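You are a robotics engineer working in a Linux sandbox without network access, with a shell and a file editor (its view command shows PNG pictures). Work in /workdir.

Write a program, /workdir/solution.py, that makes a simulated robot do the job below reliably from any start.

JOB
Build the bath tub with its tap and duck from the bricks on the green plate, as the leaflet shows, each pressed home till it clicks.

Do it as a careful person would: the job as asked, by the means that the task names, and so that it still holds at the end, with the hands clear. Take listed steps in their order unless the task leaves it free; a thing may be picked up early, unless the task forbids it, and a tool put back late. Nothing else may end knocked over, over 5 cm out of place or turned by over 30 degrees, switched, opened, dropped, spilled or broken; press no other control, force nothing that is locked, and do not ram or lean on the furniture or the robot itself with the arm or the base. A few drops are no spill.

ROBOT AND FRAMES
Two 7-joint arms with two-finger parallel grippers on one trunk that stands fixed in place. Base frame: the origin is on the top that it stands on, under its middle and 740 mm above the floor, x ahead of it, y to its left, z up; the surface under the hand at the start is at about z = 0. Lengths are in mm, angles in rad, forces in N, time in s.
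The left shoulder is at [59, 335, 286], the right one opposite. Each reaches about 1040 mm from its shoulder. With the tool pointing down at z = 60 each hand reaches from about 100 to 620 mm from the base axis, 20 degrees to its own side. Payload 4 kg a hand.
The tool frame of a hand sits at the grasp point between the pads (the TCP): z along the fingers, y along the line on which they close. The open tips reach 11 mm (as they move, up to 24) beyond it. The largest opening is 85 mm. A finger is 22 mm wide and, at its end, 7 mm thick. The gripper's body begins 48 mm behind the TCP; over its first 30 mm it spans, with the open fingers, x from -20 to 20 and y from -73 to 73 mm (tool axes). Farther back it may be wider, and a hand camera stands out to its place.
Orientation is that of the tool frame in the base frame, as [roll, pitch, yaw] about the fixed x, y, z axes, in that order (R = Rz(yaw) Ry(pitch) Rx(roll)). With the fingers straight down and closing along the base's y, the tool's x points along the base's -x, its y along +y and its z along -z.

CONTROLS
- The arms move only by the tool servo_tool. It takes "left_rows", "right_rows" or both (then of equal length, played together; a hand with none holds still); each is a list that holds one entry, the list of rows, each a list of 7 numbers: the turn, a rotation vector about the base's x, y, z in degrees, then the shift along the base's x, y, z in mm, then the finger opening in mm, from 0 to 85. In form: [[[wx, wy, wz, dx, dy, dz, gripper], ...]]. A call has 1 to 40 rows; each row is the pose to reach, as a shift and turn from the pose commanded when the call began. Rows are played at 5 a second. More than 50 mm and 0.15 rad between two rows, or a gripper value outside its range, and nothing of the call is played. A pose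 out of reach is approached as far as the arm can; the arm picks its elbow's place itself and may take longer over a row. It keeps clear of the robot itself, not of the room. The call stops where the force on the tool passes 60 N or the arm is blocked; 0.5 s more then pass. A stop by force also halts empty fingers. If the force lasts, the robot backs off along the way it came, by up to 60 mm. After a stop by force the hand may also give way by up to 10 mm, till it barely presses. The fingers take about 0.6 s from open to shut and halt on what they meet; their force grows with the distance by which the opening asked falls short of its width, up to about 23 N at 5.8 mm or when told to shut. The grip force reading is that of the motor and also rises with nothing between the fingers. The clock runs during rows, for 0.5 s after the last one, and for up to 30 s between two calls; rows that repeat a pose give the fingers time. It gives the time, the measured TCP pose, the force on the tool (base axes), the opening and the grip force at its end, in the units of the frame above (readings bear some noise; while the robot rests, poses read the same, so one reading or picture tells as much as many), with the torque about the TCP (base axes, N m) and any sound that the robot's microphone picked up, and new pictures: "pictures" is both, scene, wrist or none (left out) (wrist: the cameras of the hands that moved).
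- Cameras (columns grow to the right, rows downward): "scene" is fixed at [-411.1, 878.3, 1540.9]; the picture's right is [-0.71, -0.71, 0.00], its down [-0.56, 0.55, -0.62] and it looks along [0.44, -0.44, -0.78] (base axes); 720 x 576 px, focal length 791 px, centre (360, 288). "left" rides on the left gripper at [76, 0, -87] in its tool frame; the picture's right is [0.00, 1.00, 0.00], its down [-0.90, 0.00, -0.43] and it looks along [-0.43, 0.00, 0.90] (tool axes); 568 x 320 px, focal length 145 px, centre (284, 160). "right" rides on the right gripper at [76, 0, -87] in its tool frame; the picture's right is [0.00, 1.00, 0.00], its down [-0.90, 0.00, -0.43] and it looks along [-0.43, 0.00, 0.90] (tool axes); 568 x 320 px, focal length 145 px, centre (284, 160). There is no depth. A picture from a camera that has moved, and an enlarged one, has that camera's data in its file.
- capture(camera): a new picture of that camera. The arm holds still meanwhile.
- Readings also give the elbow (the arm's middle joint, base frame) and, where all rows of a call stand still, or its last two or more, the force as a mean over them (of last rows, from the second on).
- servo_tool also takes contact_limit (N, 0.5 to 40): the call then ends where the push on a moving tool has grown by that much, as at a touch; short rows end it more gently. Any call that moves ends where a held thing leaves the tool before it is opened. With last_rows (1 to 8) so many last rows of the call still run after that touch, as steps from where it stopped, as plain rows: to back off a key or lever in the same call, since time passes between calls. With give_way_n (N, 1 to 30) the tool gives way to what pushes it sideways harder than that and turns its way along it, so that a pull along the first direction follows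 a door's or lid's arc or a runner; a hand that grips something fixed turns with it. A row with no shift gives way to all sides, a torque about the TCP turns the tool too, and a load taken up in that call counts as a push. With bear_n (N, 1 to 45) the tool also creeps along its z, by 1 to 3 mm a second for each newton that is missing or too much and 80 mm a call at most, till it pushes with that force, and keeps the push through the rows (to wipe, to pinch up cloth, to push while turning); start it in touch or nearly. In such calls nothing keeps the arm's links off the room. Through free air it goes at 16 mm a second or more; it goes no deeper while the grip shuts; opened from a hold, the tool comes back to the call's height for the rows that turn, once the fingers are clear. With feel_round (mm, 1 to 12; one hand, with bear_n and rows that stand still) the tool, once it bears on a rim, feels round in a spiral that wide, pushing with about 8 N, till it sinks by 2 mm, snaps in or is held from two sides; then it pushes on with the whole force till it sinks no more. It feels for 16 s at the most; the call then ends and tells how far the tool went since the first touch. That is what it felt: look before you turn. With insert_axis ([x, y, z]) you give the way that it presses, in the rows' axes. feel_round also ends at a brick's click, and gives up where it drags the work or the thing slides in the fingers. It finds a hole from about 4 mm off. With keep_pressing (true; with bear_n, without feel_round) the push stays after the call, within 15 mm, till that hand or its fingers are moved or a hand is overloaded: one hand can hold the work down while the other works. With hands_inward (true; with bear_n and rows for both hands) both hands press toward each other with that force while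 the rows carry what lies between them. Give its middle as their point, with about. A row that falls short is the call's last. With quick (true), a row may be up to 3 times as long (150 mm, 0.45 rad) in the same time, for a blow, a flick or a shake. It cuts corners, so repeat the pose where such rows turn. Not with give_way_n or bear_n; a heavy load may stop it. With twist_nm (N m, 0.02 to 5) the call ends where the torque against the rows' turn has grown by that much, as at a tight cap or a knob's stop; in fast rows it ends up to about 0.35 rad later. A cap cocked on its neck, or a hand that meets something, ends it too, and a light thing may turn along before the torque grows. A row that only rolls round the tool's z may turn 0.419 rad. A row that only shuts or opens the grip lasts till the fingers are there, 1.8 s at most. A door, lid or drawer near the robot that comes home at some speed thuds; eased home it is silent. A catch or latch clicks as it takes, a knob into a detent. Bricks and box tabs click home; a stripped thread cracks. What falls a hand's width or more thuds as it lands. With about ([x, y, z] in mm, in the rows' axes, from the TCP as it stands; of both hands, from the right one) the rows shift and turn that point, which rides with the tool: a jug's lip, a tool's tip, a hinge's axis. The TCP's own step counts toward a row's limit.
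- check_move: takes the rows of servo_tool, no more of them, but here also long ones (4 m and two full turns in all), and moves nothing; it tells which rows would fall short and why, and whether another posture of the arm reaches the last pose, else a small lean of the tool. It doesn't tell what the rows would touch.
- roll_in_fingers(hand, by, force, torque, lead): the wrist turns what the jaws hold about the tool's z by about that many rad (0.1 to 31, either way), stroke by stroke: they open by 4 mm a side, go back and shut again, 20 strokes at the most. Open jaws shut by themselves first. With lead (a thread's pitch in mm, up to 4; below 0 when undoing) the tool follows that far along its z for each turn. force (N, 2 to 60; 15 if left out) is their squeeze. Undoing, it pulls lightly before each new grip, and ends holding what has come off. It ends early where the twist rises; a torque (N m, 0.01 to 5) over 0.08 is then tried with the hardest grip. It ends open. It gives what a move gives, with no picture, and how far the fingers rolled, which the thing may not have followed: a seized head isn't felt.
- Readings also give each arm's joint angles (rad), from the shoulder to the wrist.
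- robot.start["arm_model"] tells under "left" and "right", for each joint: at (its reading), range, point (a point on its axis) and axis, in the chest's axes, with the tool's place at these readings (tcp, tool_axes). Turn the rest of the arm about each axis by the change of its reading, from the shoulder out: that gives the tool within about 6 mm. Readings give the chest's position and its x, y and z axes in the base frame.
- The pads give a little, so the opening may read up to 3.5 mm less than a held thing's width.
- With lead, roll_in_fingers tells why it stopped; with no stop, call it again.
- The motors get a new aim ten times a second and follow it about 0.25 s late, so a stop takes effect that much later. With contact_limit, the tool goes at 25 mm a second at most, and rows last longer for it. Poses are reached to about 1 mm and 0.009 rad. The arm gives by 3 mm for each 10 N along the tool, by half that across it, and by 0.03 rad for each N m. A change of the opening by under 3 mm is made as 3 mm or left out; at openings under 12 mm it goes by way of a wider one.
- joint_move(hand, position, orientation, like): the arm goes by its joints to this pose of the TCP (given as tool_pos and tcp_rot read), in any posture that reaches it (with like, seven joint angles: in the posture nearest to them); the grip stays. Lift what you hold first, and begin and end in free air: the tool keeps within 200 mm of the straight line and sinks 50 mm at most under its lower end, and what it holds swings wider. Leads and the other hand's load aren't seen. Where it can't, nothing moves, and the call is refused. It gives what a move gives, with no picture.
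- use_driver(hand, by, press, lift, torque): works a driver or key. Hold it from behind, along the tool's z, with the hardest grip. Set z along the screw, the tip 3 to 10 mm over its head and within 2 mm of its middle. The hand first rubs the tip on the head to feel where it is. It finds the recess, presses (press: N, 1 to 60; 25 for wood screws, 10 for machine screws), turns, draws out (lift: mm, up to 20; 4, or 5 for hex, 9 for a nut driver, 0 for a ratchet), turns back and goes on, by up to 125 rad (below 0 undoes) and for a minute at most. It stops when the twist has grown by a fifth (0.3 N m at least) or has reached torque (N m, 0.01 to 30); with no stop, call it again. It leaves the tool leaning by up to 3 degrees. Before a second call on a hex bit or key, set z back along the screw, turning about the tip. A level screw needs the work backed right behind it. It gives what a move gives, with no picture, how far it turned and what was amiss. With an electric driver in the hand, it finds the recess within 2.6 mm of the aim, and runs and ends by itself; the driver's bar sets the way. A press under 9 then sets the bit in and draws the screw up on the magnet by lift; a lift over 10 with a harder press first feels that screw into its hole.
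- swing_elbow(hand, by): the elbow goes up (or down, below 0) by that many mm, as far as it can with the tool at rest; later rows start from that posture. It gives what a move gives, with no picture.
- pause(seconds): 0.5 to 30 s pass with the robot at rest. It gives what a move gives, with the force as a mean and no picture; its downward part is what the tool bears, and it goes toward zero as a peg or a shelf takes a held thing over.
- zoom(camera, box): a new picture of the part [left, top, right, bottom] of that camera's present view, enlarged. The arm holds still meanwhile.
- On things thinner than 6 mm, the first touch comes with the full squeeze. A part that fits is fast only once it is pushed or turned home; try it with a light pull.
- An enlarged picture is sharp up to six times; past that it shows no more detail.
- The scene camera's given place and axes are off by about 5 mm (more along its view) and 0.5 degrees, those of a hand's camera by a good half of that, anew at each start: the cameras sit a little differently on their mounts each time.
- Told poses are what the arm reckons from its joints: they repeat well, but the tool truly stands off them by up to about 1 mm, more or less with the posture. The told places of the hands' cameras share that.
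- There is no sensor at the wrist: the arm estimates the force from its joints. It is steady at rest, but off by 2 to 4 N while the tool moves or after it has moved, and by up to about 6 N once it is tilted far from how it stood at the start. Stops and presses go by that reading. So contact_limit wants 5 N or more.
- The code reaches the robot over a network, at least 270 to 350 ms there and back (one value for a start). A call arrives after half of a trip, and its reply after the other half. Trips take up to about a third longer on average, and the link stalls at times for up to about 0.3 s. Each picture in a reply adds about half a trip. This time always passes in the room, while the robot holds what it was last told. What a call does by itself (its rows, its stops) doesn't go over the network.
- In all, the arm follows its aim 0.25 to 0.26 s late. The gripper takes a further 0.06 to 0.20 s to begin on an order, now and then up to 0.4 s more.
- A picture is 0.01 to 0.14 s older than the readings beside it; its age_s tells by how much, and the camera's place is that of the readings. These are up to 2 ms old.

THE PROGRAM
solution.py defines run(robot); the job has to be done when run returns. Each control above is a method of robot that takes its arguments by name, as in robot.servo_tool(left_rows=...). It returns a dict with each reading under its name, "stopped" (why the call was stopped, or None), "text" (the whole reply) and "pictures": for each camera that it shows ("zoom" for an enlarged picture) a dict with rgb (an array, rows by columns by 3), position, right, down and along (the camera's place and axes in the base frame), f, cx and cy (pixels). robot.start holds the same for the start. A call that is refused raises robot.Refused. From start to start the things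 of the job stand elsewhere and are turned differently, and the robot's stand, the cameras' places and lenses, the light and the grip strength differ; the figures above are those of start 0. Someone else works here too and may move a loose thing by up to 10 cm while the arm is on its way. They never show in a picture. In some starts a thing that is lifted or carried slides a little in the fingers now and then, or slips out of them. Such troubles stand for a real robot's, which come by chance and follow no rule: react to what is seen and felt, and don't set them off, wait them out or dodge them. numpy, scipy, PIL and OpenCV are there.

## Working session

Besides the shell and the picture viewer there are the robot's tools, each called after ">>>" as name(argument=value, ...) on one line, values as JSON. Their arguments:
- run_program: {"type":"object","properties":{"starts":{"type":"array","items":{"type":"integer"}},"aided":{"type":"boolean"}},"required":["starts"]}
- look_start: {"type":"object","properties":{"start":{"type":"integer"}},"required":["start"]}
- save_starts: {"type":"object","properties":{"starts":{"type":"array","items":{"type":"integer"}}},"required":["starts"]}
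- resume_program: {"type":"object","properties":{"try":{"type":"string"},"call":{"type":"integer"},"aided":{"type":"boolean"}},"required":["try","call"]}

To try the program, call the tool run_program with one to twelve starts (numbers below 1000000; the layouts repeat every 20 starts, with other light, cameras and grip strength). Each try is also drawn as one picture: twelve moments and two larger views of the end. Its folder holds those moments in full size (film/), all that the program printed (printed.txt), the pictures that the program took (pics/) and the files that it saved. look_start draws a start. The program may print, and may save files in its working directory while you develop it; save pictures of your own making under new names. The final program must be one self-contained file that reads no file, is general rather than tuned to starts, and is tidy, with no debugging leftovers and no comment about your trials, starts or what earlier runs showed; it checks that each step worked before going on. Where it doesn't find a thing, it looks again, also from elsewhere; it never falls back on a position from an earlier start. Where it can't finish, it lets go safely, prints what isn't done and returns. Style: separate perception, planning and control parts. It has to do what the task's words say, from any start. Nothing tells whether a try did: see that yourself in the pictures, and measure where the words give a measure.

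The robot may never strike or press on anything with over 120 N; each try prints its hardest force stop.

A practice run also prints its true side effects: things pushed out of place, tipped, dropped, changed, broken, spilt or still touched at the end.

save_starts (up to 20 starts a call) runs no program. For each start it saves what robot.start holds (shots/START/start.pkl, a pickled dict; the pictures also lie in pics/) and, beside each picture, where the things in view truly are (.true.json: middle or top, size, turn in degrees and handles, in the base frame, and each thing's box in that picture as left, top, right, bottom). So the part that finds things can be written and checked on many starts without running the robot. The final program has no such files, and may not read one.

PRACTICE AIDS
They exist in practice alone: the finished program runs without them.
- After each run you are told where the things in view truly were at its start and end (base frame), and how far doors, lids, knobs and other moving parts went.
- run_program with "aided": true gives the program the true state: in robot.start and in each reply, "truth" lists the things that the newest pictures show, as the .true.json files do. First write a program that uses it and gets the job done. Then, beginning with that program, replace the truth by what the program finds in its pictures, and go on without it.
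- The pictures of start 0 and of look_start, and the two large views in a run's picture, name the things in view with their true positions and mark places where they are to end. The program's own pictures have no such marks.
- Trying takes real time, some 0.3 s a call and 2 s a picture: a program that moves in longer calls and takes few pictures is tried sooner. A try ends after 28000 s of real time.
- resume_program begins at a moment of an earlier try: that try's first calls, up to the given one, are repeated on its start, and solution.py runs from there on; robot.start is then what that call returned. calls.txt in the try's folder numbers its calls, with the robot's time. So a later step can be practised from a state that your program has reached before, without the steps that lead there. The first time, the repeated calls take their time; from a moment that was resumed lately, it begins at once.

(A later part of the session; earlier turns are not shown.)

View /tmp/m0.png

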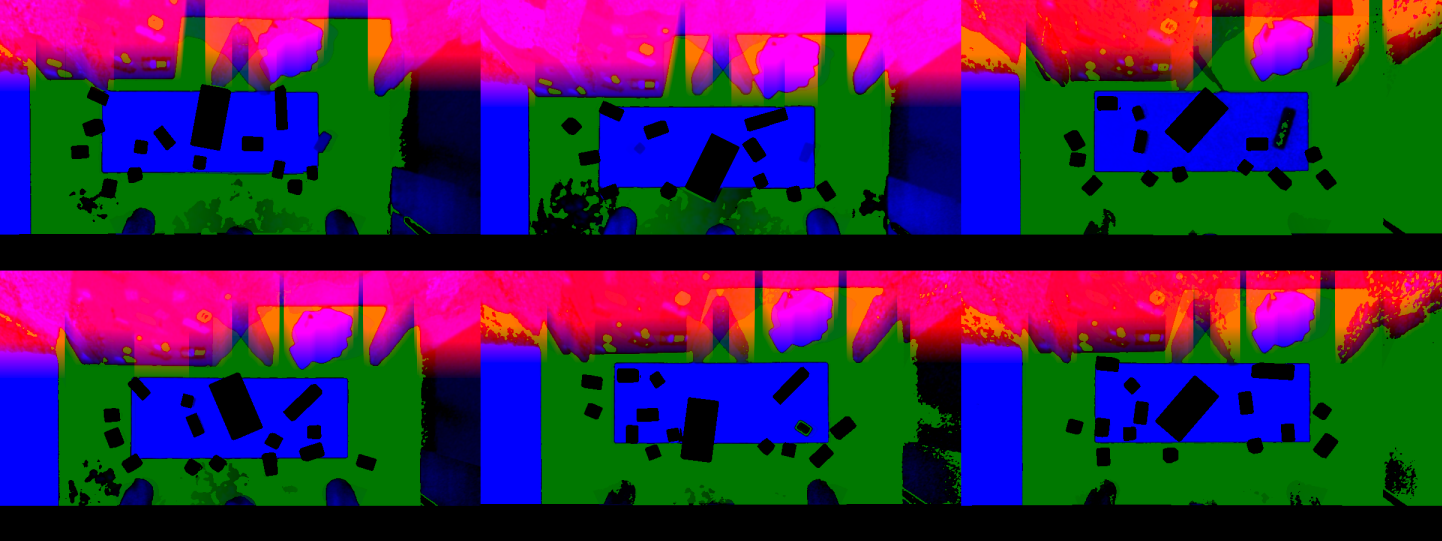

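```bash
cd /workdir; ls -la . dev dev/src runs | head -80; cat dev/src/a_model.py
```

```text
.:
total 36
drwxr-xr-x  7 agent agent 4096 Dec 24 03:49 .
drwxr-xr-x 22 root  root  4096 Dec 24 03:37 ..
drwxr-xr-x  3 agent agent 4096 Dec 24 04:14 dev
drwxr-xr-x  2 agent agent 4096 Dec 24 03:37 pics
drwxr-xr-x 17 agent agent 4096 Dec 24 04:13 runs
drwxr-xr-x 22 agent agent 4096 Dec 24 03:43 shots
-rw-r--r--  1 agent agent 2315 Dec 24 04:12 solution.py
drwxr-xr-x  3 agent agent 4096 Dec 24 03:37 start0

dev:
total 28
drwxr-xr-x 3 agent agent 4096 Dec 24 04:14 .
drwxr-xr-x 7 agent agent 4096 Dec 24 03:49 ..
-rw-r--r-- 1 agent agent 1909 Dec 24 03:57 base.py
-rw-r--r-- 1 agent agent 1292 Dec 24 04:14 lib.py
-rw-r--r-- 1 agent agent 1235 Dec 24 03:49 maps.py
drwxr-xr-x 2 agent agent 4096 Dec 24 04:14 src
-rw-r--r-- 1 agent agent  273 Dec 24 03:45 truth.py

dev/src:
total 44
drwxr-xr-x 2 agent agent  4096 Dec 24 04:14 .
drwxr-xr-x 3 agent agent  4096 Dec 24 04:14 ..
-rw-r--r-- 1 agent agent  4481 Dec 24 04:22 a_model.py
-rw-r--r-- 1 agent agent 26311 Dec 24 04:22 b_vision.py

runs:
total 68
drwxr-xr-x 17 agent agent 4096 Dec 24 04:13 .
drwxr-xr-x  7 agent agent 4096 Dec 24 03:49 ..
drwxr-xr-x  4 agent agent 4096 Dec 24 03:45 002_start0
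drwxr-xr-x  4 agent agent 4096 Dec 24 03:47 003_start0
drwxr-xr-x  4 agent agent 4096 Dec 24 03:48 004_start0
drwxr-xr-x  4 agent agent 4096 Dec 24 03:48 004_start1
drwxr-xr-x  4 agent agent 4096 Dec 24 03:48 004_start10
drwxr-xr-x  4 agent agent 4096 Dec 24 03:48 004_start2
drwxr-xr-x  4 agent agent 4096 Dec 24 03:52 005_start0
drwxr-xr-x  4 agent agent 4096 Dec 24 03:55 006_start0
drwxr-xr-x  4 agent agent 4096 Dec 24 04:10 007_start0
drwxr-xr-x  4 agent agent 4096 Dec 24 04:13 008_start1
drwxr-xr-x  4 agent agent 4096 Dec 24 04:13 008_start15
drwxr-xr-x  4 agent agent 4096 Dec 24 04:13 008_start16
drwxr-xr-x  4 agent agent 4096 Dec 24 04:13 008_start18
drwxr-xr-x  4 agent agent 4096 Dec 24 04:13 008_start24
drwxr-xr-x  4 agent agent 4096 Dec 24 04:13 008_start9
"""Builds the brick bath tub of the leaflet on the green base plate.

Parts of this file: the model, perception, planning, control, and the job itself.
Lengths are in mm, angles in rad. A pose is a 4 x 4 matrix. A piece's own frame lies in
the middle of its underside, with x along its length and z up through its studs.
"""
import itertools
import math
from dataclasses import dataclass
from functools import lru_cache

import cv2
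import numpy as np
from scipy.optimize import least_squares
from scipy.spatial import KDTree
from scipy.spatial.transform import Rotation

# ======================================================================================
# The model
# ======================================================================================

PITCH = 16.0
BRICK_H, PLATE_H, STUD_H = 19.2, 6.4, 4.35
STUD_R, HOLE_R = 4.67, 2.92
PLAY = 0.2                    # a piece is this much smaller than its share of the stud grid


@dataclass(frozen=True)
class Kind:
    """A sort of piece."""
    name: str
    colour: str
    cols: int
    height: float
    rows: int = 2
    round: bool = False

    @property
    def half(self):
        return np.array([self.cols * PITCH - PLAY, self.rows * PITCH - PLAY]) / 2

    @property
    def studs(self):
        """Middles of the studs' tops."""
        return np.array([[(i - (self.cols - 1) / 2) * PITCH, (j - (self.rows - 1) / 2) * PITCH,
                          self.height + STUD_H] for i in range(self.cols) for j in range(self.rows)])

    @property
    def turns(self):
        """Turns about z that leave the piece looking the same."""
        count = 4 if self.cols == self.rows else 2
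        return [2 * math.pi * k / count for k in range(count)]


BASE = Kind("green base plate", "green", 12, PLATE_H, rows=6)
FOOT = Kind("pink round brick", "pink", 2, BRICK_H, round=True)
WHITE_8 = Kind("white 2x8 brick", "white", 8, BRICK_H)
WHITE_4 = Kind("white 2x4 brick", "white", 4, BRICK_H)
WHITE_2 = Kind("white 2x2 brick", "white", 2, BRICK_H)
WATER = Kind("light blue 2x4 plate", "blue", 4, PLATE_H)
PIPE = Kind("grey round brick", "grey", 2, BRICK_H, round=True)
SPOUT = Kind("grey 2x3 plate", "grey", 3, PLATE_H)
BODY = Kind("yellow 2x3 brick", "yellow", 3, BRICK_H)
BEAK = Kind("orange 2x3 plate", "orange", 3, PLATE_H)
HEAD = Kind("yellow 2x2 brick", "yellow", 2, BRICK_H)

# The leaflet in its order: each piece with the first of the base plate's twelve stud
# columns that it covers. All pieces lie along the plate's two middle rows.
LEAFLET = [(FOOT, 2), (FOOT, 8), (WHITE_8, 2), (WHITE_4, 1), (WHITE_2, 5), (WHITE_4, 7),
           (WATER, 3), (WATER, 7), (PIPE, 1), (PIPE, 1), (SPOUT, 1), (BODY, 7), (BEAK, 6), (HEAD, 7)]
KINDS = list(dict.fromkeys(kind for kind, _ in LEAFLET))


def pose_of(position=(0, 0, 0), rotvec=(0, 0, 0)):
    pose = np.eye(4)
    pose[:3, :3] = Rotation.from_rotvec(np.array(rotvec, float)).as_matrix()
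    pose[:3, 3] = position
    return pose


def turn_z(angle):
    return pose_of(rotvec=(0, 0, angle))


def inverse(pose):
    result = np.eye(4)
    result[:3, :3] = pose[:3, :3].T
    result[:3, 3] = -pose[:3, :3].T @ pose[:3, 3]
    return result


def apply(pose, points):
    return np.asarray(points, float) @ pose[:3, :3].T + pose[:3, 3]


def rotvec_of(pose):
    return Rotation.from_matrix(pose[:3, :3]).as_rotvec()


def yaw_of(pose):
    return math.atan2(pose[1, 0], pose[0, 0])


def tilt_of(pose):
    return math.acos(min(1.0, abs(pose[2, 2])))


def wrap(angle):
    return (angle + math.pi) % (2 * math.pi) - math.pi


def stack_leaflet():
    """Each piece of the leaflet with its pose on the base plate."""
    level = np.full(BASE.cols, BASE.height)
    parts = []
    for kind, first in LEAFLET:
        foot = level[first:first + kind.cols].max()
        level[first:first + kind.cols] = foot + kind.height
        parts.append((kind, pose_of(((first + (kind.cols - BASE.cols) / 2) * PITCH, 0, foot))))
    return parts


MODEL = stack_leaflet()


def work_parts(built):
    """The base plate with the first `built` pieces on it."""
    return [(BASE, np.eye(4)), *MODEL[:built]]


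def corners_of(kind, pose):
    return apply(pose, list(itertools.product(*zip([*-kind.half, 0], [*kind.half, kind.height + STUD_H]))))


@dataclass(eq=False)
class Piece:
    """A piece as it was seen."""
    kind: Kind
    pose: np.ndarray
    score: float = 1.0

    @property
    def middle(self):
        return apply(self.pose, [0, 0, self.kind.height / 2])
```

```bash
cd /workdir; cat dev/src/b_vision.py
```

```text
# ======================================================================================
# Perception
# ======================================================================================

class View:
    """A picture with its camera.

    `mount` corrects the told camera pose, in the camera's own frame. `screens` are boxes
    known to stand in the way, such as the fingers.
    """

    def __init__(self, picture, mount=None, screens=()):
        self.rgb = np.asarray(picture["rgb"])[:, :, :3].astype(np.float32)
        self.f, self.centre = float(picture["f"]), np.array([picture["cx"], picture["cy"]], float) - 0.5
        axes = np.column_stack([picture["right"], picture["down"], picture["along"]])
        self.told = pose_of(picture["position"], Rotation.from_matrix(axes).as_rotvec())
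        self.pose = self.told if mount is None else self.told @ mount
        self.screens = list(screens)
        self._edges = None

    def project(self, points):
        local = apply(inverse(self.pose), points)
        return self.f * local[..., :2] / np.maximum(local[..., 2:], 1.0) + self.centre

    def inside(self, pixels, margin=0):
        height, width = self.rgb.shape[:2]
        return ((pixels[..., 0] >= margin) & (pixels[..., 0] <= width - 1 - margin)
                & (pixels[..., 1] >= margin) & (pixels[..., 1] <= height - 1 - margin))

    def shows(self, points, margin=4):
        return self.inside(self.project(points), margin) & ~hidden(self.pose[:3, 3], points, self.screens)

    def pixel_size(self, point):
        """Millimetres that one pixel spans at a point."""
        return max(1.0, apply(inverse(self.pose), point)[2]) / self.f

    def rectify(self, image, plane, low, high, cell):
        """The image as it lies on the x-y plane of a pose, from corner `low` to `high`."""
        size = np.ceil((np.asarray(high) - low) / cell).astype(int) + 1
        to_camera = (inverse(self.pose) @ plane)[:3, [0, 1, 3]]
        lens = np.array([[self.f, 0, self.centre[0]], [0, self.f, self.centre[1]], [0, 0, 1]])
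        grid = np.array([[cell, 0, low[0]], [0, cell, low[1]], [0, 0, 1]])
        return cv2.warpPerspective(image, lens @ to_camera @ grid, tuple(size),
                                   flags=cv2.INTER_LINEAR | cv2.WARP_INVERSE_MAP, borderMode=cv2.BORDER_REPLICATE)

    @property
    def edges(self):
        """Gradients (x, y) of the brightness and of each colour, relative to the local level, and their noise."""
        if self._edges is None:
            layers = np.dstack([self.rgb.mean(axis=2), self.rgb]) + np.float32([10, 20, 20, 20])
            smooth, level = cv2.GaussianBlur(layers, (0, 0), 0.9), cv2.GaussianBlur(layers, (0, 0), 9)
            across = cv2.Sobel(smooth, cv2.CV_32F, 1, 0, ksize=3, scale=0.125) / level
            down = cv2.Sobel(smooth, cv2.CV_32F, 0, 1, ksize=3, scale=0.125) / level
            noise = np.percentile(np.hypot(across[::3, ::3, 0], down[::3, ::3, 0]), 35)
            self._edges = across, down, max(float(noise), 0.002)
        return self._edges


def sample(image, pixels):
    pixels = pixels.astype(np.float32)
    return cv2.remap(image, pixels[..., 0], pixels[..., 1], cv2.INTER_LINEAR, borderMode=cv2.BORDER_REPLICATE)


def stud_map(view, plane, low, high, cell=0.5):
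    """How much each spot of a plane looks like a stud's top: a bright ring round a dark hole."""
    bright = np.log(view.rgb.mean(axis=2) + 10)
    middle = apply(plane, [*((np.asarray(low) + high) / 2), 0])
    bright = cv2.GaussianBlur(bright, (0, 0), max(0.5, 0.3 / view.pixel_size(middle)))
    flat = view.rectify(bright, plane, low, high, cell)
    slope = [cv2.Sobel(flat, cv2.CV_32F, *order, ksize=3, scale=0.125 / cell) for order in ((1, 0), (0, 1))]
    strength = slope[0] ** 2 + slope[1] ** 2
    scale = np.sqrt(strength + 0.3 * cv2.GaussianBlur(strength, (0, 0), 3 / cell) + 0.012 ** 2)
    reach = int(6.5 / cell)
    y, x = np.mgrid[-reach:reach + 1, -reach:reach + 1] * cell
    radius = np.maximum(np.hypot(x, y), 1e-6)
    hole, rim = (np.exp(-0.5 * ((radius - r) / 0.35) ** 2) for r in (HOLE_R, STUD_R + 0.1))
    ring = 0.65 * hole / hole.sum() - 0.35 * rim / rim.sum()
    return sum(cv2.filter2D(part / scale, -1, (ring * axis / radius).astype(np.float32))
               for part, axis in zip(slope, (x, y)))


HOLE, RIM, OUTLINE = range(3)


@lru_cache(maxsize=None)
def edge_samples(kind):
    """Points on a piece's edges, as rows of: point, tangent, outward, facing, sort of edge."""
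    rows = []
    up = (0, 0, 1)
    count = 8 if kind is BASE else 16
    for stud, angle in itertools.product(kind.studs, np.arange(count) * 2 * math.pi / count):
        out, along = np.array([math.cos(angle), math.sin(angle), 0]), (-math.sin(angle), math.cos(angle), 0)
        rows += [[*(stud + radius * out), *along, *out, *up, sort] for radius, sort in ((HOLE_R, HOLE), (STUD_R, RIM))]
    border = []
    if kind.round:
        for angle in np.arange(40) * math.pi / 20:
            out = np.array([math.cos(angle), math.sin(angle), 0])
            border.append((kind.half[0] * out, out))
    else:
        for axis, sign in itertools.product((0, 1), (1, -1)):
            out, along = sign * np.eye(3)[axis], np.eye(3)[1 - axis]
            reach = kind.half[1 - axis] - 2
            border += [(kind.half[axis] * out + s * along, out) for s in np.linspace(-reach, reach, int(reach / 1.6))]
    for point, out in border:
        along = np.cross(up, out)
        rows.append([*point[:2], kind.height, *along, *out, *up, OUTLINE])
        rows.append([*point, *along, *out, *out, OUTLINE])
    return np.array(rows)


def crosses(start, ends, low, high):
    """Which of the sight lines from `start` to `ends` pass through a box."""
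    way = ends - start
    way = np.where(np.abs(way) < 1e-9, 1e-9, way)
    near, far = (np.asarray(low) - start) / way, (np.asarray(high) - start) / way
    enter, leave = np.minimum(near, far).max(axis=1), np.maximum(near, far).min(axis=1)
    return (enter < leave) & (enter < 1) & (leave > 0)


def box_of(kind, pose, margin=0.0):
    """A piece with its studs as (pose, low corner, high corner)."""
    half = kind.half + margin
    return pose, np.array([*-half, -margin]), np.array([*half, kind.height + STUD_H + margin])


def hidden(eye, points, boxes):
    result = np.zeros(len(points), bool)
    for pose, low, high in boxes:
        back = inverse(pose)
        result |= crosses(apply(back, eye), apply(back, points), low, high)
    return result


def visible_edges(view, parts, pose):
    """The edge samples of joined parts [(kind, pose in the whole)] that a view shows, in the whole's frame."""
    eye = apply(inverse(pose), view.pose[:3, 3])
    found = []
    for index, (kind, place) in enumerate(parts):
        rows = edge_samples(kind).copy()
        sight = apply(inverse(place), eye) - rows[:, :3]
        keep = np.einsum("ij,ij->i", rows[:, 9:12], sight) > 0.25 * np.linalg.norm(sight, axis=1)
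        upper = (rows[:, 12] == OUTLINE) & (rows[:, 2] > 0)
        for height in (0, STUD_H):
            spot = rows[upper, :2] + sight[upper, :2] * height / np.maximum(sight[upper, 2:], 1.0)
            keep[upper] &= np.linalg.norm(spot[:, None] - kind.studs[:, :2], axis=2).min(axis=1) > STUD_R + 1.0
        rows = rows[keep]
        rows[:, :3] = apply(place, rows[:, :3])
        for first in (3, 6):
            rows[:, first:first + 3] = rows[:, first:first + 3] @ place[:3, :3].T
        others = [(at, np.array([*-other.half - 0.5, 0.3]), np.array([*other.half + 0.5, other.height + 0.3]))
                  for k, (other, at) in enumerate(parts) if k != index]
        found.append(rows[~hidden(eye, rows[:, :3], others)])
    rows = np.vstack(found)
    return rows[view.shows(apply(pose, rows[:, :3]))]


def match_edges(view, rows, pose, reach):
    """Seeks each sample's edge across it. Gives its distance (mm), strength, and its change with the pose."""
    points = apply(pose, rows[:, :3])
    pixels = view.project(points)
    tangent = view.project(points + 0.1 * rows[:, 3:6] @ pose[:3, :3].T) - pixels
    outward = (view.project(points + 0.1 * rows[:, 6:9] @ pose[:3, :3].T) - pixels) / 0.1
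    normal = tangent[:, ::-1] * [1, -1] / np.maximum(np.linalg.norm(tangent, axis=1, keepdims=True), 1e-9)
    normal *= np.sign(np.einsum("ij,ij->i", normal, outward))[:, None]
    local = apply(inverse(view.pose), points)
    size = np.maximum(local[:, 2], 1.0) / view.f
    steps = np.linspace(-reach, reach, 17)
    line = pixels[:, None] + normal[:, None] * (steps[None, :, None] / size[:, None, None])
    across, down, noise = view.edges
    across, down = sample(across, line), sample(down, line)
    slope = across * normal[:, None, :1] + down * normal[:, None, 1:]
    askew = np.abs(across * normal[:, None, 1:] - down * normal[:, None, :1])
    sort = rows[:, 12:13]
    strength = np.where(sort == HOLE, slope[..., 0] - 0.5 * askew[..., 0],
                        np.where(sort == RIM, -slope[..., 0] - 0.5 * askew[..., 0],
                                 (np.abs(slope) - 0.5 * askew)[..., 1:].max(axis=2)))
    left, middle, right = strength[:, :-2], strength[:, 1:-1], strength[:, 2:]
    peaks = np.where((middle > left) & (middle >= right), middle, 0) * np.exp(-(steps[1:-1] / reach) ** 2)
    at = np.arange(len(rows)), peaks.argmax(axis=1)
    bend = np.minimum(left[at] - 2 * middle[at] + right[at], -1e-9)
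    distance = steps[1:-1][at[1]] + np.clip(0.5 * (left[at] - right[at]) / bend, -0.5, 0.5) * (steps[1] - steps[0])
    found = np.where(peaks[at] > 0, middle[at], 0)
    across_ray = np.column_stack([normal, -np.einsum("ij,ij->i", normal, local[:, :2]) * size ** -1 / view.f])
    push = across_ray @ (inverse(view.pose) @ pose)[:3, :3]
    widen = np.eye(3)[rows[:, 12].astype(int)] * np.einsum("ij,ij->i", push, rows[:, 6:9])[:, None]
    change = np.hstack([push, np.cross(rows[:, :3], push), widen])
    return distance, found ** 2 / (found ** 2 + (4 * noise) ** 2), change


@dataclass
class Fit:
    pose: np.ndarray
    studs: float        # share of the visible stud edges that the picture bears out
    outline: float      # the same for the outlines
    samples: int
    widen: np.ndarray = None

    @property
    def score(self):
        return (self.studs + self.outline) / 2

    @property
    def good(self):
        return self.studs > 0.38 and self.outline > 0.25


def fit_edges(views, parts, pose, prior=None, reaches=(1.5, 1.0, 0.8, 0.6, 0.6, 0.6)):
    """Moves joined parts until their edges lie on those of the views.

    `prior` is (pose, six sigmas): what is known of the shift and turn from that pose, in its axes.
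    The three sorts of edge may each lie a little wide or narrow, as light and blur have it.
    """
    reference, sigmas = prior or (pose, (20, 20, 20, 0.3, 0.3, 0.3))
    stiffness = np.diag(1 / np.array([*sigmas, 0.05, 0.05, 0.05]) ** 2)
    widen = np.zeros(3)
    for round_, reach in enumerate(reaches):
        if round_ % 3 == 0:
            samples = [visible_edges(view, parts, pose) for view in views]
            if sum(map(len, samples)) < 30:
                return Fit(pose, 0.0, 0.0, 0)
        matches = [match_edges(view, rows, pose, reach) for view, rows in zip(views, samples) if len(rows)]
        distance, clear, change = (np.concatenate(part) for part in zip(*matches))
        off = inverse(reference) @ pose
        drift = np.array([*off[:3, 3], *rotvec_of(off), 0, 0, 0])
        step = np.array([0, 0, 0, 0, 0, 0, *widen])
        for _ in range(4):
            weight = clear / (1 + ((distance - change @ step) / (0.3 * reach)) ** 2) ** 2 / 0.2 ** 2
            step = np.linalg.solve((change.T * weight) @ change + stiffness,
                                   (change.T * weight) @ distance - stiffness @ drift)
        pose, widen = pose @ pose_of(step[:3], step[3:6]), step[6:]
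    borne = clear * np.exp(-0.5 * ((distance - change @ step) / 0.25) ** 2)
    on_outline = np.vstack(samples)[:, 12] == OUTLINE
    return Fit(pose, float(borne[~on_outline].sum() / max(1, (~on_outline).sum())),
               float(borne[on_outline].sum() / max(1, on_outline.sum())), len(borne), widen)


def find_studs(views, plane, low, high, cell=0.5):
    """Likely stud tops on a plane, in views from one place: their x and y on it, and how clear they are."""
    found = []
    for view in views:
        grid = np.array([[x, y, 0] for x in np.linspace(low[0], high[0], 41) for y in np.linspace(low[1], high[1], 41)])
        covered = grid[view.inside(view.project(apply(plane, grid))), :2]
        if not len(covered):
            continue
        slack = (np.asarray(high) - low) / 40
        first, last = np.maximum(covered.min(axis=0) - slack, low), np.minimum(covered.max(axis=0) + slack, high)
        response = stud_map(view, plane, first, last, cell)
        peaks = (response >= cv2.dilate(response, np.ones((int(9 / cell) | 1,) * 2))) & (response > 0.3)
        row, col = (index + 1 for index in np.nonzero(peaks[1:-1, 1:-1]))
        spots = np.column_stack([col, row]).astype(float)
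        for axis, (down, across) in enumerate(((0, 1), (1, 0))):
            before, after = response[row - down, col - across], response[row + down, col + across]
            spots[:, axis] += 0.5 * (before - after) / np.minimum(before - 2 * response[row, col] + after, -1e-6)
        spots = spots * cell + first
        seen = view.shows(apply(plane, np.column_stack([spots, np.zeros(len(spots))])), margin=6)
        found += list(np.column_stack([spots, response[row, col]])[seen])
    found = np.array(sorted(found, key=lambda stud: -stud[2])).reshape(-1, 3)
    twice = [second for _, second in KDTree(found[:, :2]).query_pairs(4.0)]
    found = np.delete(found, twice, axis=0)
    return found[:, :2], found[:, 2]


def stud_lattices(spots, clarity):
    """Groups studs into grids. Gives for each a map from (column, row) to the stud's index."""
    free = np.ones(len(spots), bool)
    groups = []
    for seed in np.argsort(-clarity):
        if not free[seed] or clarity[seed] < 0.45:
            continue
        offset = spots - spots[seed]
        length = np.linalg.norm(offset, axis=1)
        near = np.nonzero(free & (np.abs(length / PITCH - 1) < 0.3))[0]
        best, best_value = None, 1.7
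        for a, b in itertools.permutations(near, 2):
            area = offset[a, 0] * offset[b, 1] - offset[a, 1] * offset[b, 0]
            if area < 0.93 * length[a] * length[b] or abs(length[a] / length[b] - 1) > 0.33:
                continue
            miss = np.linalg.norm(offset - offset[a] - offset[b], axis=1)
            c = miss.argmin()
            value = clarity[[seed, a, b, c]].sum() - 0.15 * miss[c]
            if miss[c] < 1.5 and free[c] and value > best_value:
                best, best_value = {(0, 0): seed, (1, 0): a, (0, 1): b, (1, 1): c}, value
        if best:
            grow_lattice(best, spots, clarity, free)
            free[list(best.values())] = False
            groups.append(best)
    return groups


def grow_lattice(cells, spots, clarity, free):
    """Adds the studs that continue a grid, each foretold from the known studs nearest to it."""
    tried = set(cells)
    while True:
        border = {(i + di, j + dj) for i, j in cells for di, dj in ((1, 0), (-1, 0), (0, 1), (0, -1))} - tried
        if not border:
            return
        tried |= border
        known = np.array([[i, j, 1.0] for i, j in cells])
        places = spots[list(cells.values())]
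        for cell in border:
            weight = 1 / (1 + np.linalg.norm(known[:, :2] - cell, axis=1, keepdims=True) ** 2)
            guess = np.array([*cell, 1]) @ np.linalg.lstsq(known * weight, places * weight, rcond=None)[0]
            miss = np.linalg.norm(spots - guess, axis=1)
            index = miss.argmin()
            if miss[index] < 1.4 and free[index] and clarity[index] > 0.4:
                cells[cell] = index


def lattice_windows(cells, kind):
    """The ways in which a kind's studs can cover a grid, as (points on the piece, stud indices)."""
    grid, index = np.array(list(cells)), np.array(list(cells.values()))
    size = np.array([kind.cols, kind.rows])
    ways = []
    for turned in ([grid] if kind.cols == kind.rows else [grid, grid[:, ::-1] * [1, -1]]):
        for corner in itertools.product(*(range(low - n + 1, high + 1)
                                          for low, high, n in zip(turned.min(axis=0), turned.max(axis=0), size))):
            within = np.all((turned >= corner) & (turned < corner + size), axis=1)
            if within.sum() >= max(4, len(grid) - 1 - len(grid) // 12):
                flat = (turned[within] - corner - (size - 1) / 2) * PITCH
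                ways.append((np.column_stack([flat, np.full(len(flat), kind.height + STUD_H)]), index[within]))
    return ways


def pose_from_studs(view, model, seen, ground, sigmas, tilt=(0, 0)):
    """The pose that puts model points on the sight lines to `seen`, about upright on the plane `ground`."""
    eye, local = apply(inverse(ground), view.pose[:3, 3]), apply(inverse(ground), seen)
    flat = eye + (local - eye) * ((model[0, 2] - eye[2]) / (local[:, 2:] - eye[2]))
    a, b = (points[:, 0] + 1j * points[:, 1] for points in (model, flat))
    yaw = np.angle(np.vdot(a - a.mean(), b - b.mean()))
    middle = b.mean() - a.mean() * np.exp(1j * yaw)
    guess = ground @ pose_of((middle.real, middle.imag, 0), (0, 0, yaw)) @ pose_of(rotvec=(*tilt, 0))
    pixels, size = view.project(seen), view.pixel_size(guess[:3, 3])

    def misfit(step):
        moved = apply(guess @ pose_of(step[:3], step[3:]), model)
        return np.concatenate([(view.project(moved) - pixels).ravel() * size / 0.15, step / sigmas])

    step = least_squares(misfit, np.zeros(6), loss="soft_l1", max_nfev=20).x
    return guess @ pose_of(step[:3], step[3:])


HUES = {"orange": (0, 30), "yellow": (24, 60), "green": (100, 175), "blue": (185, 235), "pink": (305, 358)}


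def colours_at(views, points):
    """The colour names that fit the surroundings of some points. Glare is left out where it can be."""
    round_about = np.array([[x, y, 0] for x in range(-5, 6, 2) for y in range(-5, 6, 2)])
    points = (points[:, None] + round_about).reshape(-1, 3)
    colours = np.vstack([sample(view.rgb, view.project(points)[:, None])[view.inside(view.project(points)), 0]
                         for view in views])
    vivid = np.ptp(colours, axis=1) / (colours.max(axis=1) + 25)
    colour = colours[vivid >= np.percentile(vivid, 65)].mean(axis=0)
    hue, saturation, _ = cv2.cvtColor(colour[None, None].astype(np.float32) / 255, cv2.COLOR_RGB2HSV)[0, 0]
    warm = hue < 70
    names = {name for name, (low, high) in HUES.items() if low <= hue <= high and saturation > (0.45 if warm else 0.22)}
    if saturation < (0.42 if warm else 0.3):
        names |= {"white", "grey"}
    return names


def identify(views, ground, low, high, kinds=KINDS, rise=4.0):
    """The upright pieces that stand within about `rise` of the plane `ground`, between two corners on it."""
    plane = ground @ pose_of((0, 0, np.mean([kind.height for kind in kinds]) + STUD_H))
    spots, clarity = find_studs(views, plane, low, high)
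    tops = apply(plane, np.column_stack([spots, np.zeros(len(spots))]))
    sigmas = np.array([20, 20, rise, 0.15, 0.15, 0.3])
    pieces = []
    for cells in stud_lattices(spots, clarity):
        names = colours_at(views, tops[list(cells.values())])
        middle = tops[list(cells.values())].mean(axis=0)
        near = [view for view in views if view.inside(view.project(middle), -70 / view.pixel_size(middle))]
        trials = [(kind, model, tops[index]) for kind in kinds if kind.colour in names
                  and len(cells) > kind.cols for model, index in lattice_windows(cells, kind)]
        best = None
        for tilts in ([(0, 0)], [(0.25, 0), (-0.25, 0), (0, 0.25), (0, -0.25)]):
            for (kind, model, seen), tilt in itertools.product(trials, tilts):
                pose = pose_from_studs(near[0], model, seen, ground, sigmas, tilt)
                fit = fit_edges(near, [(kind, np.eye(4))], pose, (pose, sigmas))
                if fit.good and (best is None or fit.score > best.score):
                    best = Piece(kind, fit.pose, fit.score)
            if best and best.score > 0.62:
                break
        if best:
            pieces.append(best)
    return pieces


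def fit_work(views, built, pose, reach=2.0):
    """The base plate with what is built on it, fitted from a pose that is nearly right."""
    prior = pose, (10, 10, 5, 0.05, 0.05, 0.1)
    return fit_edges(views, work_parts(built), pose, prior, (reach, (reach + 1) / 2, 1.0, 0.7, 0.6, 0.6))


def best_stud_offset(views, built, fit):
    """Guards a fit of the work against being off by whole studs."""
    def worth(pose):
        return fit_edges(views, work_parts(built), pose, (pose, (0.05,) * 3 + (0.001,) * 3), (0.6,)).score

    for _ in range(BASE.cols):
        others = [fit.pose @ pose_of((i * PITCH, j * PITCH, 0)) for i, j in ((1, 0), (-1, 0), (0, 1), (0, -1))]
        best = max(others, key=worth)
        if worth(best) <= worth(fit.pose) + 0.02:
            break
        fit = fit_work(views, built, best, 1.0)
    return fit


def find_work(views, built, low, high):
    """Seeks the base plate, with what is built on it, anywhere between two corners on the table."""
    ground = pose_of((0, 0, 4))
    plane = ground @ pose_of((0, 0, BASE.height + STUD_H))
    spots, clarity = find_studs(views, plane, low, high)
    tops = apply(plane, np.column_stack([spots, np.zeros(len(spots))]))
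    green = [cells for cells in stud_lattices(spots, clarity)
             if len(cells) >= 6 and "green" in colours_at(views, tops[list(cells.values())])]
    if not green:
        return None
    sigmas, nearest = np.array([20, 20, 4, 0.05, 0.05, 0.3]), KDTree(views[0].project(tops))
    guesses = [pose_from_studs(views[0], model, tops[index], ground, sigmas)
               for model, index in lattice_windows(max(green, key=len), BASE)]

    def studs_met(pose):
        miss = nearest.query(views[0].project(apply(pose, BASE.studs)))[0] * views[0].pixel_size(pose[:3, 3])
        return np.sum(miss < 2.0)

    fits = [fit_work(views, built, pose @ turn_z(turn))
            for pose in sorted(guesses, key=studs_met)[-4:] for turn in BASE.turns[:2 if built else 1]]
    fits = [fit for fit in fits if fit.good]
    return best_stud_offset(views, built, max(fits, key=lambda fit: fit.score)) if fits else None


AREA_LOW, AREA_HIGH, CELL = np.array([-100.0, -800.0]), np.array([800.0, 800.0]), 2.0


def cells_of(points):
    return (np.asarray(points)[..., :2] - AREA_LOW) / CELL


def fill(grid, points, value, grow=0.0):
    """Raises a grid of the table to `value` within the hull of some points, grown by `grow`."""
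    ring = grow * np.array([[math.cos(a), math.sin(a)] for a in np.arange(8) * math.pi / 4])
    hull = cv2.convexHull(np.round(cells_of(np.asarray(points)[:, None, :2] + ring).reshape(-1, 2) * 8).astype(np.int32))
    np.maximum(grid, cv2.fillConvexPoly(np.zeros_like(grid), hull, float(value), shift=3), out=grid)


def table_grid():
    return np.zeros(tuple(np.ceil((AREA_HIGH - AREA_LOW) / CELL).astype(int)[::-1] + 1), np.float32)


def table_layers(views, height, covers):
    """Masks of the table, seen from above: where views show the board, bare wood, or anything at all."""
    rows, cols = np.indices(table_grid().shape)
    points = np.column_stack([cols.ravel() * CELL + AREA_LOW[0], rows.ravel() * CELL + AREA_LOW[1], np.full(cols.size, height)])
    board, wood, seen = table_grid(), table_grid(), table_grid()
    for view in views:
        flat = view.rectify(cv2.GaussianBlur(view.rgb, (0, 0), 0.6), pose_of((0, 0, height)), AREA_LOW, AREA_HIGH, CELL)
        red, green, blue = cv2.split(flat)
        covered = table_grid()
        eye = view.pose[:3, 3]
        for corners in covers:
            fill(covered, eye + (corners - eye) * ((height - eye[2]) / (corners[:, 2:] - eye[2])), 1, grow=5)
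        clear = view.shows(points, 1).reshape(rows.shape) & (covered == 0)
        weight = clear / (1 + (np.linalg.norm(points - eye, axis=1).reshape(rows.shape) / eye[2]) ** 6)
        board += weight * np.clip((blue - 0.5 * (red + green)) / (red + green + blue + 20) * 12 + 0.5, 0, 1)
        wood += weight * ((red > green) & (green > blue) & (blue < 0.8 * red) & (blue > 0.25 * red))
        seen += weight
    return board / np.maximum(seen, 1e-9), wood / np.maximum(seen, 1e-9), seen > 0


def find_board(board, seen, near):
    """The corners of the play board that lies round the point `near`, or None."""
    count, labels = cv2.connectedComponents(cv2.morphologyEx((board > 0.5).astype(np.uint8), cv2.MORPH_OPEN, np.ones((5, 5))))
    about = table_grid()
    fill(about, [near], 1, grow=220)
    shares = np.bincount(labels[about > 0], minlength=count)
    shares[0] = 0
    if shares.max() * CELL ** 2 < 10000:
        return None
    mask = (labels == shares.argmax()).astype(np.uint8)
    centre, size, angle = cv2.minAreaRect(cv2.findNonZero(mask))
    outside = cv2.dilate((seen & (mask == 0)).astype(np.uint8), np.ones((3, 3)))
    border = cv2.findNonZero(mask & outside)[:, 0] - np.array(centre)

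    def gaps(shape):
        local = apply(turn_z(-shape[0]), np.column_stack([border, np.zeros(len(border))]))[:, :2] - shape[1:3]
        return (np.abs(local) - shape[3:]).max(axis=1)

    shape = least_squares(gaps, [math.radians(angle), 0, 0, size[0] / 2, size[1] / 2], loss="cauchy", f_scale=0.7).x
    corners = [[*(shape[1:3] + (shape[3:] + 0.5) * sign), 0] for sign in ((1, 1), (1, -1), (-1, -1), (-1, 1))]
    return (apply(turn_z(shape[0]), corners)[:, :2] + centre) * CELL + AREA_LOW


def backdrop_heights(wood, seen, start):
    """A bound on the height of what stands on the table beyond x = `start`, such as the leaflet."""
    first = int(cells_of([start, 0])[0])
    strange = cv2.morphologyEx((seen & (wood < 0.4)).astype(np.uint8), cv2.MORPH_OPEN, np.ones((7, 7)))
    strange[:, :first] = 0
    strange = cv2.dilate(strange, np.ones((21, 3)))
    depth = np.cumsum(np.maximum.accumulate(strange, axis=1), axis=1) * CELL
    return np.minimum(np.where(depth > 0, 10 + 2 * depth, 0), 275).astype(np.float32)
```

```bash
cd /workdir; cat dev/lib.py; echo ------; cat dev/truth.py; echo ------; cat dev/base.py; echo -----
```

```text
import sys,glob,json,re,os
sys.path.insert(0,'/workdir/dev')
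import numpy as np, cv2
from PIL import Image
src=''.join(open(f).read() for f in sorted(glob.glob('/workdir/dev/src/*.py')))
exec(compile(src,'/tmp/joined.py','exec'),globals()); open('/tmp/joined.py','w').write(src)
def pic(path):
    d=json.load(open(path[:-4]+'.json')); d={k:np.array(v) if isinstance(v,list) else v for k,v in d.items()}
    d['rgb']=np.array(Image.open(path).convert('RGB')); return d
def save(ims,cols,path='/tmp/m0.png',scale=1):
    h=max(i.shape[0] for i in ims); w=max(i.shape[1] for i in ims); rows=(len(ims)+cols-1)//cols
    out=np.zeros((rows*h,cols*w,3),np.uint8)
    for k,i in enumerate(ims):
        if i.ndim==2: i=np.dstack([i]*3)
        out[(k//cols)*h:(k//cols)*h+i.shape[0],(k%cols)*w:(k%cols)*w+i.shape[1]]=np.clip(i,0,255)
    if scale!=1: out=cv2.resize(out,None,fx=scale,fy=scale,interpolation=cv2.INTER_AREA)
    Image.fromarray(out).save(path)
def stitch(ps):
    x0=[-p['cx'] for p in ps]; y0=[-p['cy'] for p in ps]; X=min(x0); Y=min(y0)
    out=np.zeros((int(round(max(y0)-Y))+320,int(round(max(x0)-X))+568,3),np.uint8)
    for p,x,y in zip(ps,x0,y0): out[int(round(y-Y)):int(round(y-Y))+320,int(round(x-X)):int(round(x-X))+568]=p['rgb']
    return dict(ps[0],rgb=out,cx=-X,cy=-Y)
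------
import json
def load(s):
    T={}
    for c in ['scene','left','right']:
        for t in json.load(open(f'/workdir/shots/{s}/pics/000_{c}.true.json'))['things']:
            T[(t['name'],tuple(t.get('centre',t.get('top',[0,0,0]))))]=t
    return [T[k] for k in sorted(T)]
------
import numpy as np, pickle, math, time
from scipy.spatial.transform import Rotation as Rot
class Arm:
    def __init__(s, robot, side):
        s.robot=robot; s.side=side
        st=robot.start
        s.p=np.array(st[side+'_tool_pos'],float); s.R=Rot.from_euler('xyz',st[side+'_tcp_rot']); s.g=min(85.,st[side+'_opening'])
    def go(s,p=None,R=None,g=None,step=40,astep=0.13,hold=0,**kw):
        p=s.p if p is None else np.array(p,float); R=s.R if R is None else R; g=s.g if g is None else g
        rv=(R*s.R.inv()).as_rotvec(); d=p-s.p
        n=max(1,int(math.ceil(max(np.linalg.norm(d)/step,np.linalg.norm(rv)/astep))))
        rows=[list(np.degrees(rv)*k/n)+list(d*k/n)+[g] for k in range(1,n+1)]
        rows+= [rows[-1]]*hold
        r=s.robot.servo_tool(**{s.side+'_rows':[[[float(a) for a in x] for x in rows]]},**kw)
        s.p=p; s.R=R; s.g=g
        return r
def down(yaw): return Rot.from_euler('xyz',[math.pi,0,math.radians(yaw)])
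def zoom_at(robot,cam,pic,P,w):
    d=np.array(P)-pic['position']; z=d@pic['along']
    u=pic['cx']+pic['f']*(d@pic['right'])/z; v=pic['cy']+pic['f']*(d@pic['down'])/z
    H,W=pic['rgb'].shape[:2]
    hw=w/2*pic['f']/z; hh=hw*H/W
    return robot.zoom(camera=cam,box=[int(max(0,u-hw)),int(max(0,v-hh)),int(min(W,u+hw)),int(min(H,v+hh))])
def brief(r,side):
    t={k:v for k,v in r.items() if k not in ('text','pictures','truth','stopped','clock') and not k.startswith('chest') and not k.endswith(('tool_pos','tcp_rot','ft_force','wrist_torque','opening','grasp_force','joint angles','elbow','z of','mean force'))}; t=(t,[l for l in r['text'].split(chr(10)) if ':' not in l])
    return f"t={r['clock']} p={r[side+'_tool_pos']} rot={r[side+'_tcp_rot']} F={r[side+'_ft_force']} o={r[side+'_opening']} g={r[side+'_grasp_force']} stop={r['stopped']} {t}"
def sync(A,r):
    A.p=np.array(r[A.side+'_tool_pos'],float); A.R=Rot.from_euler('xyz',r[A.side+'_tcp_rot'])
-----
```

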